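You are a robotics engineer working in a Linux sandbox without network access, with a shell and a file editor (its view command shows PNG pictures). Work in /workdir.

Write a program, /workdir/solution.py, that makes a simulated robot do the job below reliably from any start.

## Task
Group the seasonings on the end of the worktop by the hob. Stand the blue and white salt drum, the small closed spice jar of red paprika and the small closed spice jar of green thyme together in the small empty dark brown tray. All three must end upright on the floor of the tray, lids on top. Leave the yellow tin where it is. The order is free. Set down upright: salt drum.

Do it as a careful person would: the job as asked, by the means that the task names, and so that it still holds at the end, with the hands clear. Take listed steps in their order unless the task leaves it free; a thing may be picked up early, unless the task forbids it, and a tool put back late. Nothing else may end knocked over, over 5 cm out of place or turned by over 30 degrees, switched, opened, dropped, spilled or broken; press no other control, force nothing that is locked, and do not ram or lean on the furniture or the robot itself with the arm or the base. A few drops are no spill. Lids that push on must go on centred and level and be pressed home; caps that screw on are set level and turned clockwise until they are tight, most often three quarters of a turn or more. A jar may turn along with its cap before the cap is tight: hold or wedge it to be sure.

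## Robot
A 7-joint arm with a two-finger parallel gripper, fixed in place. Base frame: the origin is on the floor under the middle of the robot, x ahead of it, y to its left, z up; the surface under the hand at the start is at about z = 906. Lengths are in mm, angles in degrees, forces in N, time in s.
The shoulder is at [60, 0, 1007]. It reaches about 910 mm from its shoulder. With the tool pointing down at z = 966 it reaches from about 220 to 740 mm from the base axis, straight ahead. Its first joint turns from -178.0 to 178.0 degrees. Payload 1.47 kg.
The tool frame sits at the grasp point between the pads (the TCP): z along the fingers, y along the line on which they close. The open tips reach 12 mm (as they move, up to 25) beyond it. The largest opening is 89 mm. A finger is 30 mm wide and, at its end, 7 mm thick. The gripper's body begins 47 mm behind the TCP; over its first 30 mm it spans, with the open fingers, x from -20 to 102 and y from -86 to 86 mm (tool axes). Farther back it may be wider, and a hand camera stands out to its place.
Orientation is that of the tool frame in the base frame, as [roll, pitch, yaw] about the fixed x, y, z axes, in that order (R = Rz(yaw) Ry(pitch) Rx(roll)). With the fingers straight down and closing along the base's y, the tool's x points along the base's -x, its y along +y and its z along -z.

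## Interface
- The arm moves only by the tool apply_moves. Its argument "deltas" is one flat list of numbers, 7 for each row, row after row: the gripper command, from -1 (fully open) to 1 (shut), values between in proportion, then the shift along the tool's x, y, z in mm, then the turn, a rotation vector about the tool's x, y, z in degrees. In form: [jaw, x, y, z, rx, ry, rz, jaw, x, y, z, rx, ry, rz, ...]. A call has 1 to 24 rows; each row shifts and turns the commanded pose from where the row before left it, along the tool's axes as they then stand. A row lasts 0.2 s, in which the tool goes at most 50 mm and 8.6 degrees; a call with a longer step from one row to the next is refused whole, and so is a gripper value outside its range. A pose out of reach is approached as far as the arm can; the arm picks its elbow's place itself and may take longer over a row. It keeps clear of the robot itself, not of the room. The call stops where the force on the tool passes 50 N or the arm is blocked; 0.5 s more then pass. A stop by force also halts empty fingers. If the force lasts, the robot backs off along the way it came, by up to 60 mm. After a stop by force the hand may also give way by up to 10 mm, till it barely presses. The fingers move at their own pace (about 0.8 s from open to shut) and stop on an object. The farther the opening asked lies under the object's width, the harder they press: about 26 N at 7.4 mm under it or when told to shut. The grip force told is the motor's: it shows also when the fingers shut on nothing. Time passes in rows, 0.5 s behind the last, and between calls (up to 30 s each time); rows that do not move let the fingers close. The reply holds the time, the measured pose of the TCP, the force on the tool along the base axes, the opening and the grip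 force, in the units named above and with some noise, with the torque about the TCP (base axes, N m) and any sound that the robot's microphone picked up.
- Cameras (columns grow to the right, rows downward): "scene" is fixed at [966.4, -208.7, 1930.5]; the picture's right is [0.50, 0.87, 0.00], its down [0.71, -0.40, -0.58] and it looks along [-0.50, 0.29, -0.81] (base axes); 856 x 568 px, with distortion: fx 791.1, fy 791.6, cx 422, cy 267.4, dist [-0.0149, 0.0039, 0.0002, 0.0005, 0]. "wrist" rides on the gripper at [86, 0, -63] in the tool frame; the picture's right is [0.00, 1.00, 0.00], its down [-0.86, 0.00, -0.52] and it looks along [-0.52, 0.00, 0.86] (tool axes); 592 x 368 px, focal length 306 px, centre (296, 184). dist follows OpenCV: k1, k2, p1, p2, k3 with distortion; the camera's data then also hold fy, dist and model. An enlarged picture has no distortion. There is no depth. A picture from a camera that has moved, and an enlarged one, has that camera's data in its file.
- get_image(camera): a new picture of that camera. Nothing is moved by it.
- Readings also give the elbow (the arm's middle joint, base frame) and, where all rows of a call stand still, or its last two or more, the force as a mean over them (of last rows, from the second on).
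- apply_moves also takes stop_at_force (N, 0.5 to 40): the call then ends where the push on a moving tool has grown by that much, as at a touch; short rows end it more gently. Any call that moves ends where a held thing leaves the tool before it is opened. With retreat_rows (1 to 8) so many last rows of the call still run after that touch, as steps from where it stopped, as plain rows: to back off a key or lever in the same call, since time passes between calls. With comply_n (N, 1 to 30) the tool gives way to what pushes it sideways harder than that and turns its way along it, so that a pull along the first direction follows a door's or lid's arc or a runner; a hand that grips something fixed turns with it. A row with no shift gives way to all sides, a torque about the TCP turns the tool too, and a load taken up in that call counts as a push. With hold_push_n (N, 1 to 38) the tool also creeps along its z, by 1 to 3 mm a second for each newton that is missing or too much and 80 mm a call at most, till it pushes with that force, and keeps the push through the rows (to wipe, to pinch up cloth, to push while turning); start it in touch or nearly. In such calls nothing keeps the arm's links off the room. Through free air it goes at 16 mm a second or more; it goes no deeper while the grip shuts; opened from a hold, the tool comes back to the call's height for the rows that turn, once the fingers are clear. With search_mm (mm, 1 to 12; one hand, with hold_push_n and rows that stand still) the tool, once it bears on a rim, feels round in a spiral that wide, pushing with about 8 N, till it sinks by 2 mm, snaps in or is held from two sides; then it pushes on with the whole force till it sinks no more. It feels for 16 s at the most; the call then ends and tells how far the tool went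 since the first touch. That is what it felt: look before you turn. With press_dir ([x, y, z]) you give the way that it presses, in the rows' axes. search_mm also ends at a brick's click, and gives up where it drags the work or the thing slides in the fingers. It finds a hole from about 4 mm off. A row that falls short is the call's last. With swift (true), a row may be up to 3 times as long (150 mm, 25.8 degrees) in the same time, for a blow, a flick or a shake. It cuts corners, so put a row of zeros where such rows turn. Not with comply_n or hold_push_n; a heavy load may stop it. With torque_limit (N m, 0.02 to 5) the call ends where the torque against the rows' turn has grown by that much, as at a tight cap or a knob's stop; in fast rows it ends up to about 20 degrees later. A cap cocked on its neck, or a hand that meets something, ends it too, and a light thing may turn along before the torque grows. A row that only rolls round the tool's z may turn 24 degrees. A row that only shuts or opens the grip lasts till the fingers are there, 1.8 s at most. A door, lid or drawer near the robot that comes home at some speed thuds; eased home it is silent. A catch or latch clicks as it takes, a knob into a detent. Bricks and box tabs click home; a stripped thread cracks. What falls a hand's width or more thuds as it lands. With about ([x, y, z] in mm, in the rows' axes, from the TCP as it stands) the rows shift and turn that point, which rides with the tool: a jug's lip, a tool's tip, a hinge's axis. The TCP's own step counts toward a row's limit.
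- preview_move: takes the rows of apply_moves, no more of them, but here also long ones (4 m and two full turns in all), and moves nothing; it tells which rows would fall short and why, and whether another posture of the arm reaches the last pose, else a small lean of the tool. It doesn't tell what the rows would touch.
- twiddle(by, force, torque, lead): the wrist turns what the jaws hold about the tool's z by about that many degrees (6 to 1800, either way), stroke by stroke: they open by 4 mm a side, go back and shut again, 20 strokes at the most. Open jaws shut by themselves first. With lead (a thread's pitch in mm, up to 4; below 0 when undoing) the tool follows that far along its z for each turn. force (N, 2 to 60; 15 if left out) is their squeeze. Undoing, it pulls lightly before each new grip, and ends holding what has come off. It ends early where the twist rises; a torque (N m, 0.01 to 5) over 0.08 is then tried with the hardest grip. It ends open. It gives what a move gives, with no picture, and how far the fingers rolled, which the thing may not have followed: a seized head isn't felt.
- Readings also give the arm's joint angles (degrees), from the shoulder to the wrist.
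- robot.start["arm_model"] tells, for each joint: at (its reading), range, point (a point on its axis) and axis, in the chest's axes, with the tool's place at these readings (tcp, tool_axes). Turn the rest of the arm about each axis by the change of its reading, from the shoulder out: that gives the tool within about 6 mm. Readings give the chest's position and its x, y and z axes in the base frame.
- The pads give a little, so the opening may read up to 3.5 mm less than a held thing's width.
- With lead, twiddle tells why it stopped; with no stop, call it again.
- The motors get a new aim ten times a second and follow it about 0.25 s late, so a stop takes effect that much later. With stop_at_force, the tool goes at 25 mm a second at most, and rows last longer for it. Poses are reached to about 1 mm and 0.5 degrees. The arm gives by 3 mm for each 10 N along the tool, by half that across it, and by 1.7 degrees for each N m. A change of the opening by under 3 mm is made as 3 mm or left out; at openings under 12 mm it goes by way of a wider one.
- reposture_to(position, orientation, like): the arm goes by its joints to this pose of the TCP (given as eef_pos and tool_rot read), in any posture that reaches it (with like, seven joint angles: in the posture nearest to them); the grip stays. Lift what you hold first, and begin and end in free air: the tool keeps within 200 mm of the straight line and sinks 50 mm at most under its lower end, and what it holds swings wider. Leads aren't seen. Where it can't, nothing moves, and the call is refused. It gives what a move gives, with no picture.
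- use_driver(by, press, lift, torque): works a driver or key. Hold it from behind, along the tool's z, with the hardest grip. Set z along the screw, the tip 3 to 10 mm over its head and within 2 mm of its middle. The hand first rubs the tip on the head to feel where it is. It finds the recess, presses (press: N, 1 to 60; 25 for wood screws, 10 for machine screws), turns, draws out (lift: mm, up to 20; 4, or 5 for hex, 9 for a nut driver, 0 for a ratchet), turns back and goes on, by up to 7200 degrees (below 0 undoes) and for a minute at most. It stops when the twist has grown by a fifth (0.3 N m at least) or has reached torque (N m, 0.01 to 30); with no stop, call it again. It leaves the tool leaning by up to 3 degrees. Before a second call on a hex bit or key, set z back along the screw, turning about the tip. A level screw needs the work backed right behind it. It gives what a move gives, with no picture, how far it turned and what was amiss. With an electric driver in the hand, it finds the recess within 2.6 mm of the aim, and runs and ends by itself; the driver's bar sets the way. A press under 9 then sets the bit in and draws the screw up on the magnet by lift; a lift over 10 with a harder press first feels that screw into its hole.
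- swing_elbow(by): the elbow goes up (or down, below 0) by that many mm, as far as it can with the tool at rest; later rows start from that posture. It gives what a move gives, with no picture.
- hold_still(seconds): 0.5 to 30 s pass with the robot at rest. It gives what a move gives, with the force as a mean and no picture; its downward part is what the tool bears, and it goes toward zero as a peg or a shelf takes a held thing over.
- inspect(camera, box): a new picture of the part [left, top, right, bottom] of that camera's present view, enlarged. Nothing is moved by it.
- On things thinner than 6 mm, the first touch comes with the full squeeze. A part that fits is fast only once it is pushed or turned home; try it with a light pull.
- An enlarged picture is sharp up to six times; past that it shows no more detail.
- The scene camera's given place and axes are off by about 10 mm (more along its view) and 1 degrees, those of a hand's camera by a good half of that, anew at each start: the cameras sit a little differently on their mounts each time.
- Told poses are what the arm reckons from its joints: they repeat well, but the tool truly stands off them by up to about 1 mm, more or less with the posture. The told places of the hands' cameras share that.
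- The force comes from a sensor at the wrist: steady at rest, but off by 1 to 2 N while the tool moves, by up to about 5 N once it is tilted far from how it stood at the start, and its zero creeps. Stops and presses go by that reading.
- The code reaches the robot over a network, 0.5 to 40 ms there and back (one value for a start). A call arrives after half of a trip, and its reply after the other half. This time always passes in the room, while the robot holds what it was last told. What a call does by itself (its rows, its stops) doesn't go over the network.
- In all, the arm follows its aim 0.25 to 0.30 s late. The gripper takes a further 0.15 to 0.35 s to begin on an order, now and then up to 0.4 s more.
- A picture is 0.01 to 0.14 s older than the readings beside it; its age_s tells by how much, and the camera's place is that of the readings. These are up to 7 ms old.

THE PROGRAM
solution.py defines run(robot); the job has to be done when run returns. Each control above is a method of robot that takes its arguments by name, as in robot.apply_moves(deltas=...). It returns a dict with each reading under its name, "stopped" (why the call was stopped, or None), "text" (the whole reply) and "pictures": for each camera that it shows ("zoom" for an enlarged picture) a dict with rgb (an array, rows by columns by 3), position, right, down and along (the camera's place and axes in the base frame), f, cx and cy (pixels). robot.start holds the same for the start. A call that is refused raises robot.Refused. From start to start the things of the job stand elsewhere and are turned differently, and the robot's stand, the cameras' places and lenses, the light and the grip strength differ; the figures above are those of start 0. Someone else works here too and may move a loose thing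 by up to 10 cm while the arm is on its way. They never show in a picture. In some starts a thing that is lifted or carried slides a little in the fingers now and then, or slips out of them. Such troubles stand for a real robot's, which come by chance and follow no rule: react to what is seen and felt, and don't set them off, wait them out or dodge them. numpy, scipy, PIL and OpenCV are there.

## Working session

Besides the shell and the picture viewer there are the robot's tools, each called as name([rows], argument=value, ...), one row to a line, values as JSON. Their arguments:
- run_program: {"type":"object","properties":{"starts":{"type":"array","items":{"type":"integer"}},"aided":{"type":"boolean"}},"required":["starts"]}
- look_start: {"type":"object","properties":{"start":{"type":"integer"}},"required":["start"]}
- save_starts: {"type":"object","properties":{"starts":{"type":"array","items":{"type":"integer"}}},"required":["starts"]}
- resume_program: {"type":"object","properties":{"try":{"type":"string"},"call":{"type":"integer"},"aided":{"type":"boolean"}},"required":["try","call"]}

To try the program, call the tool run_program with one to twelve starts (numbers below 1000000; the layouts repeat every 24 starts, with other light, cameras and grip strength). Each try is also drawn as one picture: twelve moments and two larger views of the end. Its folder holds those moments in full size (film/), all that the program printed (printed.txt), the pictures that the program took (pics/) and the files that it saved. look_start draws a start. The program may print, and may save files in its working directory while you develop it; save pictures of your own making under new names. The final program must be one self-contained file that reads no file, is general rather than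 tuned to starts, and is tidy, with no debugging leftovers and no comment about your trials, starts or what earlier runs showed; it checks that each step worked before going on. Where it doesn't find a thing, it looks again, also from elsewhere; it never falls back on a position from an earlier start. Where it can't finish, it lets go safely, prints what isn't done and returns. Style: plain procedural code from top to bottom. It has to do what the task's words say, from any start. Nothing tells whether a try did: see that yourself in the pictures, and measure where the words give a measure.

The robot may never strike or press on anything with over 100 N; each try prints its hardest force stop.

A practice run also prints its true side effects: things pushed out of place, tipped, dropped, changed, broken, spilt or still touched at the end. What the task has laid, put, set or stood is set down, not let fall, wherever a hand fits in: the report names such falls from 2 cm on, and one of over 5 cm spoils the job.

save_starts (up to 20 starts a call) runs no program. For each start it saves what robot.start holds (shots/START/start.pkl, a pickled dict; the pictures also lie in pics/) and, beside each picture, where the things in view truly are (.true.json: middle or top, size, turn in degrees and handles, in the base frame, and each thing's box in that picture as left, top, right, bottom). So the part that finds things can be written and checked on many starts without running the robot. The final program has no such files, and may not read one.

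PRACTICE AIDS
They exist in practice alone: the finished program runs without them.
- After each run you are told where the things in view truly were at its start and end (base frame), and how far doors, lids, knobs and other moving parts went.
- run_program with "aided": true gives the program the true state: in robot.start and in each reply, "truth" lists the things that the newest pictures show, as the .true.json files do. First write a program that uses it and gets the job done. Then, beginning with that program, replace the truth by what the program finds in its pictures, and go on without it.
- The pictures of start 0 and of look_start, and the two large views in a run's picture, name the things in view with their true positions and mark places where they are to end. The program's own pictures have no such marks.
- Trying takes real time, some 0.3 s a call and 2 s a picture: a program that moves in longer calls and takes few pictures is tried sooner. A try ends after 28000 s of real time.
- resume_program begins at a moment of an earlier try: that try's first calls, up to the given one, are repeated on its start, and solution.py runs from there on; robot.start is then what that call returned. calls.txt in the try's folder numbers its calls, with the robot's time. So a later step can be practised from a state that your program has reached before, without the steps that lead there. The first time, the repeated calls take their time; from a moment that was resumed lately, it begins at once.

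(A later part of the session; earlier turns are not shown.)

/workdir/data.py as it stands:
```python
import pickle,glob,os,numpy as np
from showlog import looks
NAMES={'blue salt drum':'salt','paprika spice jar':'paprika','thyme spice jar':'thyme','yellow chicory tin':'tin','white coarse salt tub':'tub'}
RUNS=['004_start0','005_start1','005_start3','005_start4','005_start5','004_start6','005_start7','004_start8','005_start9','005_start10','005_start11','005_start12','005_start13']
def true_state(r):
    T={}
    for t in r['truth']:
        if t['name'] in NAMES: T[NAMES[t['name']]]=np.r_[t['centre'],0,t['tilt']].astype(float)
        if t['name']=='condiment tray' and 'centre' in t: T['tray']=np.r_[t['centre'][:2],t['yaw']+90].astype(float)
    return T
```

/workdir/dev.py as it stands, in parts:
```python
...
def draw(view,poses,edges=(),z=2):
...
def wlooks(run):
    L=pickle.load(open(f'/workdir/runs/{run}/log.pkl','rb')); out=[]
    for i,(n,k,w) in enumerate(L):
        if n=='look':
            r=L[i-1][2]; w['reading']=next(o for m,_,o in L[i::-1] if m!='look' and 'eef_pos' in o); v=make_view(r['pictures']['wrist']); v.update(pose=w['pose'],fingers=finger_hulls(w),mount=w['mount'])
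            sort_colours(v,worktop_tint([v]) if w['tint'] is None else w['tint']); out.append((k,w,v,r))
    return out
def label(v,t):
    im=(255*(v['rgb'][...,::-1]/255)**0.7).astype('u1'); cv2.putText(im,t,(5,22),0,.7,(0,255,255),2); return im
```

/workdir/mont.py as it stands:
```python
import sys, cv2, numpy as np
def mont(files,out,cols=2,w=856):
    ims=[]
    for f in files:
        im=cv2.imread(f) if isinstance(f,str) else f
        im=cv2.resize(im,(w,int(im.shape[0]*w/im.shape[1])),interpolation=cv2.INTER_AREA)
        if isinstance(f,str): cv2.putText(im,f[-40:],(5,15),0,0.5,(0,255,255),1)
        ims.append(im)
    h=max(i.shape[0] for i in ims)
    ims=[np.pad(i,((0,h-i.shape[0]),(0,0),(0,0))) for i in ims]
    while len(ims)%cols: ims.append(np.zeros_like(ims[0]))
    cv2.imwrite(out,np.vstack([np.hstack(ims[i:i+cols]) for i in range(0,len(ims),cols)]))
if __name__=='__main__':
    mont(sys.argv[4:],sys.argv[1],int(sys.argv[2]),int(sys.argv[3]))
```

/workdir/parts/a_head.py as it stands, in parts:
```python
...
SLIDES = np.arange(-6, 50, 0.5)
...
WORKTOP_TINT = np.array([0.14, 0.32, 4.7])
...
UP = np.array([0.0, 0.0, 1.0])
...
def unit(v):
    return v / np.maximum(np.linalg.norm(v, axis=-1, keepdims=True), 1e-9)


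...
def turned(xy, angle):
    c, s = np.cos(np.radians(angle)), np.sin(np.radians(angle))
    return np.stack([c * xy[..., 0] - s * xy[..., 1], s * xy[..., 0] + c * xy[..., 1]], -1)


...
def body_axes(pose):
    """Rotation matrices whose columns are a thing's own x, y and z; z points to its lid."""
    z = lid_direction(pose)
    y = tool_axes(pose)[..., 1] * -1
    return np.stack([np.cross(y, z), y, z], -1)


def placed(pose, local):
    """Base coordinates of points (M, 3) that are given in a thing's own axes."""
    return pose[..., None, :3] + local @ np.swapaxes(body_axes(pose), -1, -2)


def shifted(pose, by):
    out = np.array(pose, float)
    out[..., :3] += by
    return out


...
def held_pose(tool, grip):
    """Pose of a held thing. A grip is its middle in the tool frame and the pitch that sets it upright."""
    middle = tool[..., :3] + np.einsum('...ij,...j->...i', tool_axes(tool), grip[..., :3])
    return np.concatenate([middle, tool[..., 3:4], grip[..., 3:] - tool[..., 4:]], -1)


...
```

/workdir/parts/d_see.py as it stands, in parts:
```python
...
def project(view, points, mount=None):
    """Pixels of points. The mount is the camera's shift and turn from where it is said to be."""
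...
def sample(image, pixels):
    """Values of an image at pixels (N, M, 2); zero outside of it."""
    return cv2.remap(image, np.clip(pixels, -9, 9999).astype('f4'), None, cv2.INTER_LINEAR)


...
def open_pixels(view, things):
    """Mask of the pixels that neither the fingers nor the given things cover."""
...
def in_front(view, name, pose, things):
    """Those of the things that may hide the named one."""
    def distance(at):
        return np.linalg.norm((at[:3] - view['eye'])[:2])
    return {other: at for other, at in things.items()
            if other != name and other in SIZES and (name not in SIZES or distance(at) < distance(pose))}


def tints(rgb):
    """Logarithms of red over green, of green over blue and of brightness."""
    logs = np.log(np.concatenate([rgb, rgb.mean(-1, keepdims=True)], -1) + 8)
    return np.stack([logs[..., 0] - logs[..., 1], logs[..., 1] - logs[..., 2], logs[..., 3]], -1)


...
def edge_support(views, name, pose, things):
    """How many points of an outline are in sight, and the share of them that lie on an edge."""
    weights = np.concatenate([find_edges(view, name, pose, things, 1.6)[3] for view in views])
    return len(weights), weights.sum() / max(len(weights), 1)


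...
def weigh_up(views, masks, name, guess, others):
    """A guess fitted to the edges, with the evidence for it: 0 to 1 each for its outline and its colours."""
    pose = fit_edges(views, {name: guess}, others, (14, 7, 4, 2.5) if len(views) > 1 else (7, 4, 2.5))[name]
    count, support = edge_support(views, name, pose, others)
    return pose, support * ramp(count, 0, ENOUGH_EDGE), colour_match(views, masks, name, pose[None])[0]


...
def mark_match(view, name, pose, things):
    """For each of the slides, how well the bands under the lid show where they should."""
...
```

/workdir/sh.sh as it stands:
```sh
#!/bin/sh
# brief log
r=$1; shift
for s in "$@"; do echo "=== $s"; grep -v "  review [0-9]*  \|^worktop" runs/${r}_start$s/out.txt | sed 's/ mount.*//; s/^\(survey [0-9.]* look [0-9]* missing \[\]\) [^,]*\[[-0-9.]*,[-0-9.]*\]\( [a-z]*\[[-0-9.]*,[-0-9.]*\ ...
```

```bash
cd /workdir && cat > t27.py <<'EOF'
from dev import *
L=wlooks('010_start113'); ims=[]
for i in (29,30,95):
    k,w,v,r=L[i]; n=w['held']; pose=held_pose(w['pose'],w['grip'])
    m=mark_match(v,n,pose,{}); print(i,m.max(),SLIDES[m.argmax()],w['grip'].round(1),w['mount'].round(1))
    ims+=[label(v,str(i)),cv2.cvtColor((255*v['colours']['dark']).astype('u1'),cv2.COLOR_GRAY2BGR)]
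mont(ims,'tmp/a.png',2,592)
EOF
python t27.py; ./sh.sh 010 103 104 105 106 107 108 110 111 112 | grep -v "^survey\|^ touch -\?[0-2]\.\|^The salt"
```

```text
29 0.29403564 14.5 [  0.6   0.    7.2 -12. ] [-2.1 -7.6  9.4 -0.1 -0.5  0.8]
30 0.59397507 15.0 [  0.6   0.    7.2 -12. ] [-2.1 -7.6  9.4 -0.1 -0.5  0.8]
95 0.4665678 14.5 [  1.7   0.    7.7 -12. ] [-2.1 -7.6  9.4 -0.1 -0.5  0.8]
=== 103
PLAN 27.1 paprika tray 9 [ 0. 0. 18. 0.] [302. 515. 965. -70. 0.] [105. 446. 969. -70. 0.] 0.9
PLAN 73.1 thyme tray 21 [-2. 0. 7. 12.] [ 81. 675. 955. 70. 12.] [133. 485. 959. 70. 12.] 1.1
PLAN 115.9 salt tray 15 [ 7. 0. 32. -12.] [318. 598. 995. -50. -12.] [173. 419. 999. -30. -12.] 0.7
END 187.9 153
=== 104
PLAN 27.1 paprika tray 7 [ 0. 0. 18. 0.] [473. 87. 965. 150. 0.] [408. 136. 969. 150. 0.] 0.6
PLAN 67.9 thyme tray 17 [-2. 0. 7. 12.] [521. 339. 955. 150. 12.] [374. 171. 959. 150. 12.] 1.4
 review 17 MOVED sal[-1.1,0.2] tin[-1.3,-0.3] tub[-0.4,-0.8] pap[-0.7,0.0] thy[5.7,-2.7] tra[-1.1,1.6,-0.3] 0.0
PLAN 85.9 thyme tray 17 [-2. 0. 7. 12.] [528. 335. 955. 150. 12.] [374. 171. 959. 150. 12.] 1.3
 SLIDE 21 9.5 40.0 thy[5.9,-3.4,-10.1]
 touch -9.2 [0.1, -0.3, 0.3] 40.0
PLAN 130.1 salt tray 7 [ 0. 0. 22. 0.] [644. 120. 985. 110. 0.] [437. 201. 989. 60. 0.] 0.1
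Letting go and looking again: the thyme is not where it was.
PLAN 191.0 salt tray 7 [ 0. 0. 22. 0.] [540. 162. 985. 70. 0.] [437. 202. 989. 70. 0.] 0.2
 review 44 MOVED tin[-1.5,-0.2] tub[-0.6,-0.4] sal[-0.9,-0.9] pap[-1.2,0.4] thy[-0.5,0.3] tra[-0.6,1.5,-0.8] 0.2
PLAN 202.3 salt tray 5 [ 0. 0. 22. 0.] [508. 93. 985. 30. 0.] [437. 202. 989. 30. 0.] 0.3
 SLIDE 48 34.97790268772269 67.7 sal[-0.9,-0.5,-31.4]
Letting go and looking again: the salt has slipped in the fingers.
While letting go: the salt did not touch down.
PLAN 258.4 salt tray 6 [ 0. 0. 22. 0.] [508. 93. 985. 90. 0.] [437. 201. 989. 70. 0.] 0.2
END 326.4 267
=== 105
PLAN 24.6 paprika tray 7 [ 0. 0. 18. 0.] [ 565. 65. 965. -120. 0.] [ 392. 65. 969. -120. 0.] 0.9
 SLIDE 8 40.0 35.5 pap[-0.0,2.3,1.1]
Letting go and looking again: the paprika has slipped in the fingers.
PLAN 80.9 paprika tray 8 [ 0. 0. 18. 0.] [567. 64. 965. 150. 0.] [393. 65. 969. 150. 0.] 0.9
PLAN 118.5 thyme tray 19 [-2. 0. 7. 12.] [555. 443. 955. 110. 12.] [360. 101. 959. 120. 12.] 1.3
PLAN 163.6 salt tray 14 [-7. 0. 32. 12.] [673. 171. 995. 50. 12.] [433. 126. 999. 50. 12.] 0.5
END 233.1 200
=== 106
PLAN 26.7 paprika tray 8 [ 0. 0. 18. 0.] [ 549. 84. 965. -100. 0.] [ 404. 199. 969. -100. 0.] 0.6
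PLAN 72.5 thyme tray 19 [-2. 0. 7. 12.] [557. 374. 955. 40. 12.] [447. 220. 959. 40. 12.] 1.4
 SLIDE 21 37.6249589552076 36.0 thy[-16.3,-15.6,3.6,-0.2,6.0]
Letting go and looking again: the thyme has slipped in the fingers.
 SLIDE 22 5.00072231399804 36.0 thy[-16.3,-15.7,-1.4,-0.2,6.0]
PLAN 132.6 thyme tray 16 [ 2. 0. 7. -12.] [519. 318. 955. 40. -12.] [447. 220. 959. 40. -12.] 1.3
PLAN 168.5 salt tray 6 [ 0. 0. 22. 0.] [651. 146. 985. 100. 0.] [456. 150. 989. 100. 0.] 0.1
 touch 3.1 [-0.3, 0.1, -4.4] 69.2
END 233.5 190
=== 107
PLAN 35.9 paprika tray 8 [ 0. 0. 18. 0.] [497. 62. 965. 70. 0.] [430. 230. 969. 70. 0.] 0.6
PLAN 76.9 thyme tray 16 [ 2. 0. 7. -12.] [574. 202. 955. 120. -12.] [464. 196. 959. 120. -12.] 1.4
PLAN 112.1 salt tray 6 [ 0. 0. 22. 0.] [664. 147. 985. 80. 0.] [494. 259. 989. 60. 0.] 0.1
END 175.7 148
=== 108
PLAN 28.8 paprika tray 8 [ 0. 0. 18. 0.] [513. 96. 965. 160. 0.] [360. 184. 969. 160. 0.] 0.7
PLAN 72.8 thyme tray 28 [-4. 0. 17. 12.] [544. 420. 965. 120. 12.] [386. 224. 969. 70. 12.] 1.4
PLAN 109.6 salt tray 5 [ 0. 0. 22. 0.] [609. 119. 985. 160. 0.] [431. 168. 989. 160. 0.] 0.1
 SLIDE 30 8.5 67.3 sal[1.3,0.2,0.9]
END 180.2 155
=== 110
PLAN 37.9 paprika tray 8 [ 0. 0. 18. 0.] [650. 115. 965. -30. 0.] [504. 197. 969. -30. 0.] 0.7
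PLAN 88.2 thyme tray 24 [ 7. 0. 16. -22.] [ 656. 404. 965. -110. -22.] [ 526. 240. 969. -110. -22.] 1.1
 review 25 MOVED sal[-0.8,0.9] tin[7.8,6.2] tub[-2.2,-0.0] pap[-1.4,0.8] thy[-0.4,-0.1,0.1] tra[-2.5,1.7,-0.5] 0.0
PLAN 130.1 salt tray 16 [ 12. 0. 30. -22.] [770. 153. 995. 160. -22.] [575. 191. 999. 150. -22.] 0.4
 review 28 MOVED sal[-0.8,0.9] tin[-0.3,-0.0] tub[-2.2,-0.0] pap[-1.3,0.9] thy[-0.4,0.7] tra[-2.5,1.7,-0.5] 0.0
PLAN 147.9 salt tray 13 [ 12. 0. 30. -22.] [770. 153. 995. 160. -22.] [575. 191. 999. 150. -22.] 0.3
END 220.8 168
=== 111
PLAN 31.4 paprika tray 7 [ 0. 0. 18. 0.] [596. -49. 965. 90. 0.] [477. 11. 969. 90. 0.] 0.5
PLAN 73.0 thyme tray 16 [-2. 0. 7. 12.] [553. 237. 955. 40. 12.] [520. 33. 959. 40. 12.] 1.4
 SLIDE 17 38.0 36.1 thy[0.9,0.8,1.0]
Letting go and looking again: the thyme has slipped in the fingers.
PLAN 126.0 thyme tray 17 [-2. 0. 7. 12.] [551. 238. 955. 10. 12.] [519. 33. 959. 40. 12.] 1.4
PLAN 166.5 salt tray 14 [ 12. 0. 30. -22.] [699. 287. 995. 150. -22.] [466. 80. 999. 130. -22.] 0.3
 STOP apply_moves row 5 181.6 [683.3, 295.5, 1041.7] [-0.4, 0.2, 0.7] 88.8
Letting go and looking again: a move was stopped by a touch.
PLAN 222.2 salt tray 11 [ 7. 0. 32. -12.] [642. 266. 995. 140. -12.] [465. 81. 999. 130. -12.] 0.3
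 SLIDE 44 4.5 68.0 sal[-0.7,0.5,-2.2]
END 292.4 217
=== 112
PLAN 32.4 paprika tray 8 [ 0. 0. 18. 0.] [608. 143. 965. -30. 0.] [381. 165. 969. -30. 0.] 0.6
PLAN 77.8 thyme tray 22 [-2. 0. 7. 12.] [615. 432. 955. 40. 12.] [375. 213. 959. 110. 12.] 1.5
PLAN 120.2 salt tray 6 [ 0. 0. 22. 0.] [590. 310. 985. 170. 0.] [445. 194. 989. 170. 0.] 0.1
 SLIDE 32 35.6399968684276 67.7 sal[2.3,-0.1,-31.4]
Letting go and looking again: the salt has slipped in the fingers.
While letting go: the salt did not touch down.
PLAN 181.3 salt tray 6 [ 0. 0. 22. 0.] [589. 312. 985. -10. 0.] [447. 196. 989. -10. 0.] 0.1
END 244.4 202
```

View /workdir/tmp/a.png

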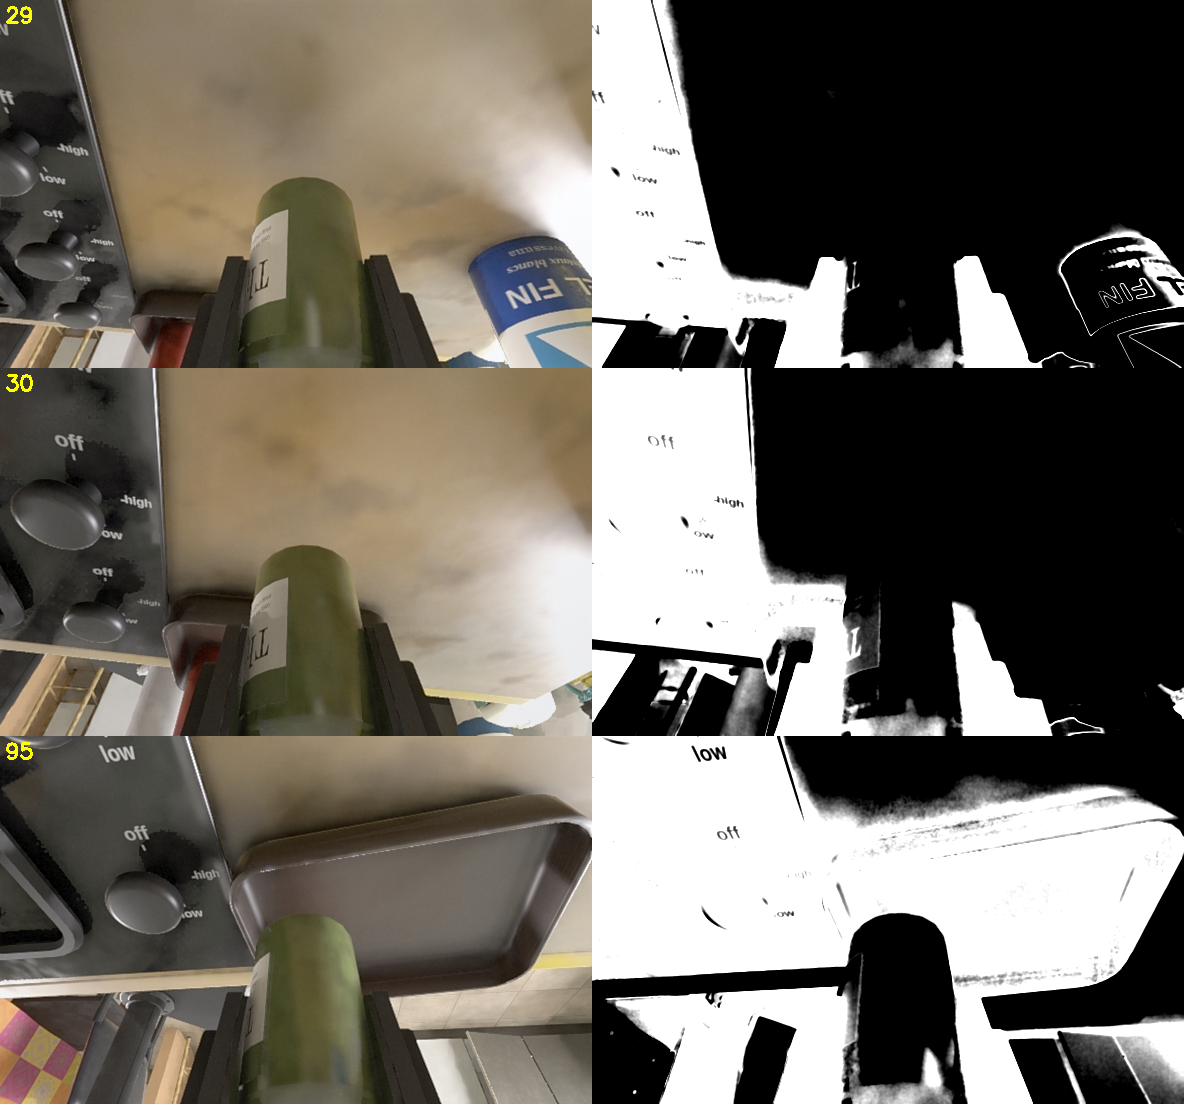

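```bash
cd /workdir && cat > t28.py <<'EOF'
from dev import *
import glob
out=[]
for run in sorted(os.path.basename(p) for p in glob.glob('runs/01*')):
    for i,(k,w,v,r) in enumerate(wlooks(run)):
        if w['held'] and r.get('truth'):
            T=true_state(r); n=w['held']
            if n not in T: continue
            p=held_pose(w['pose'],w['grip']); e=p[:3]-T[n][:3]
            v={q:v[q] for q in v if q!='colours'}; v['rgb']=v['rgb'].astype('u1')
            out.append((run,i,n,w,v,e,T[n]))
pickle.dump(out,open('tmp/held3.pkl','wb')); print(len(out))
EOF
python t28.py; cat > t29.py <<'EOF'
from dev import *
H=pickle.load(open('tmp/held2.pkl','rb'))+pickle.load(open('tmp/held.pkl','rb'))+pickle.load(open('tmp/held3.pkl','rb'))
R={}
for run,i,n,w,v,e,T in H:
    if n=='salt' or T[4]>3 or abs(e[:2]).max()>4: continue
    v['rgb']=v['rgb'].astype('f4')
    seen=(tints(cv2.GaussianBlur(v['rgb'],(0,0),0.8))-w['tint']+WORKTOP_TINT*[1,1,0]).astype('f4')
    pose=shifted(held_pose(w['pose'],w['grip']),-e[2]*UP)
    eye=(v['eye']-pose[:3])@body_axes(pose); front=turned(unit(eye[:2])*17.6,np.arange(-30,31,5))
    for band,lv in (('body',np.arange(40,56,1.)),('glass',np.arange(61,68,1.)),('neck',np.arange(69,75,1.)),('cap',np.arange(79,85,1.))):
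        px=project(v,placed(pose,np.c_[front,0*front[:,0]]+(lv-47.5)[:,None,None]*UP))
        ok=sample(np.ones(seen.shape[:2],'f4'),px)>.99
        if ok.mean()>.5: R.setdefault((n,band,'neg' if w['grip'][3]<0 else 'low' if w['grip'][3]<15 else 'high'),[]).append(np.median(sample(seen,px)[ok],0))
for k in sorted(R): 
    a=np.array(R[k]); print(k,len(a),'red',np.percentile(a[:,0],[1,50,99]).round(2),'yel',np.percentile(a[:,1],[1,10,50,90,99]).round(2),'light',np.percentile(a[:,2],[1,10,50,90,99]).round(2))
EOF
python t29.py; cat > t30.py <<'EOF'
from dev import *
L=wlooks('010_start104'); ims=[]
for i in (16,17,18,19,20,21):
    k,w,v,r=L[i]; T=true_state(r)
    ims.append(draw(v,{'thyme':w['things']['thyme']},z=1)); cv2.putText(ims[-1],f'{i} {k}',(5,22),0,.7,(0,255,255),2)
    if 'thyme' in T and not w['held']:
        others={o:p for o,p in w['things'].items() if o!='thyme'}; masks=[open_pixels(v,in_front(v,'thyme',w['things']['thyme'],others))]
        for g in (w['things']['thyme'],np.r_[T['thyme'][:2],947.5,0,0]):
            p,e,c=weigh_up([v],masks,'thyme',g,others); print(i,(g-T['thyme'])[:2].round(1),(p-T['thyme'])[:2].round(1),round(e,2),round(c,2),edge_support([v],'thyme',p,others))
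mont(ims,'tmp/a.png',3,592)
EOF
python t30.py
```

```text
333
('paprika', 'body', 'high') 30 red [0.26 0.59 0.91] yel [0.14 0.19 0.27 0.36 0.47] light [-0.7  -0.62 -0.19  0.3   0.33]
('paprika', 'body', 'low') 143 red [0.13 0.86 1.17] yel [0.1  0.16 0.34 0.51 0.67] light [-0.96 -0.69 -0.13  0.32  0.48]
('paprika', 'body', 'neg') 40 red [0.29 0.82 0.88] yel [0.12 0.17 0.35 0.41 0.59] light [-1.31 -0.94 -0.45  0.07  0.22]
('paprika', 'cap', 'high') 30 red [0.02 0.09 0.19] yel [0.05 0.06 0.15 0.26 0.31] light [-1.26 -1.07 -0.38  0.18  0.31]
('paprika', 'cap', 'low') 120 red [-0.02  0.03  0.11] yel [-0.06  0.04  0.08  0.22  0.25] light [-1.5  -1.29 -0.67 -0.13  0.  ]
('paprika', 'cap', 'neg') 10 red [-0.02  0.02  0.07] yel [-0.02 -0.01  0.07  0.15  0.15] light [-0.97 -0.96 -0.69 -0.32 -0.32]
('paprika', 'glass', 'high') 30 red [0.09 0.74 1.03] yel [0.07 0.12 0.29 0.53 0.56] light [-0.86 -0.73 -0.29  0.19  0.29]
('paprika', 'glass', 'low') 143 red [0.54 0.84 1.12] yel [0.07 0.19 0.27 0.44 0.63] light [-0.98 -0.71 -0.09  0.28  0.4 ]
('paprika', 'glass', 'neg') 40 red [0.49 0.63 0.89] yel [0.13 0.15 0.21 0.24 0.28] light [-0.51 -0.44 -0.33  0.02  0.2 ]
('paprika', 'neck', 'high') 30 red [0.04 0.71 0.98] yel [0.06 0.08 0.25 0.53 0.54] light [-0.89 -0.72 -0.3   0.18  0.3 ]
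('paprika', 'neck', 'low') 143 red [0.54 0.8  1.14] yel [0.07 0.18 0.24 0.32 0.59] light [-1.01 -0.67 -0.1   0.28  0.4 ]
('paprika', 'neck', 'neg') 30 red [0.43 0.49 0.88] yel [0.07 0.14 0.16 0.21 0.23] light [-0.43 -0.35 -0.25  0.19  0.24]
('thyme', 'body', 'high') 35 red [-0.05  0.03  0.08] yel [0.16 0.3  0.4  0.56 0.71] light [-0.74 -0.53 -0.27 -0.03  0.03]
('thyme', 'body', 'low') 86 red [-0.14 -0.01  0.06] yel [0.19 0.28 0.53 0.63 0.68] light [-0.85 -0.75 -0.42  0.06  0.22]
('thyme', 'body', 'neg') 86 red [-0.09 -0.02  0.01] yel [0.22 0.51 0.56 0.64 0.68] light [-0.95 -0.77 -0.43  0.    0.09]
('thyme', 'cap', 'high') 35 red [-0.01  0.05  0.15] yel [0.09 0.12 0.22 0.32 0.55] light [-1.14 -0.76 -0.48 -0.31 -0.22]
('thyme', 'cap', 'low') 74 red [-0.04  0.04  0.11] yel [-0.04  0.04  0.12  0.24  0.28] light [-1.47 -1.25 -0.97 -0.63 -0.45]
('thyme', 'cap', 'neg') 29 red [-0.    0.02  0.06] yel [0.03 0.05 0.06 0.18 0.21] light [-1.13 -1.06 -0.75 -0.34 -0.32]
('thyme', 'glass', 'high') 35 red [-0.08 -0.    0.09] yel [0.16 0.31 0.47 0.56 0.65] light [-0.77 -0.63 -0.27  0.    0.08]
('thyme', 'glass', 'low') 86 red [-0.13 -0.06  0.01] yel [0.36 0.44 0.55 0.63 0.67] light [-0.97 -0.78 -0.46 -0.07  0.12]
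('thyme', 'glass', 'neg') 86 red [-0.09 -0.03  0.02] yel [0.27 0.32 0.38 0.43 0.5 ] light [-0.68 -0.56 -0.33  0.13  0.22]
('thyme', 'neck', 'high') 35 red [-0.08  0.    0.17] yel [0.15 0.29 0.41 0.54 0.58] light [-0.97 -0.66 -0.28 -0.04  0.12]
('thyme', 'neck', 'low') 86 red [-0.12 -0.05  0.01] yel [0.34 0.37 0.53 0.62 0.64] light [-0.91 -0.76 -0.42 -0.05  0.1 ]
('thyme', 'neck', 'neg') 78 red [-0.08 -0.03  0.01] yel [0.24 0.27 0.31 0.36 0.42] light [-0.52 -0.42 -0.22  0.19  0.34]
16 [-1.   0.5] [-1.2  1. ] 0.84 0.55 (60, np.float32(0.84272087))
16 [0. 0.] [-1.2  1. ] 0.84 0.55 (60, np.float32(0.8427345))
17 [-1.1  0.7] [ 5.7 -2.7] 0.71 0.43 (24, np.float32(0.7088749))
17 [0. 0.] [ 5.8 -2.6] 0.72 0.43 (24, np.float32(0.7161744))
18 [ 5.7 -2.7] [-1.   0.8] 0.9 0.55 (58, np.float32(0.9009891))
18 [0. 0.] [-1.   0.8] 0.9 0.55 (58, np.float32(0.9006171))
19 [ 5.7 -2.7] [ 3.  -0.1] 0.49 0.56 (60, np.float32(0.49241096))
19 [0. 0.] [-1.2  1. ] 0.9 0.55 (58, np.float32(0.9041604))
20 [ 5.7 -2.7] [ 4.  -1.8] 0.59 0.43 (32, np.float32(0.58670527))
20 [0. 0.] [-1.3  1.3] 0.71 0.36 (35, np.float32(0.7114166))
```

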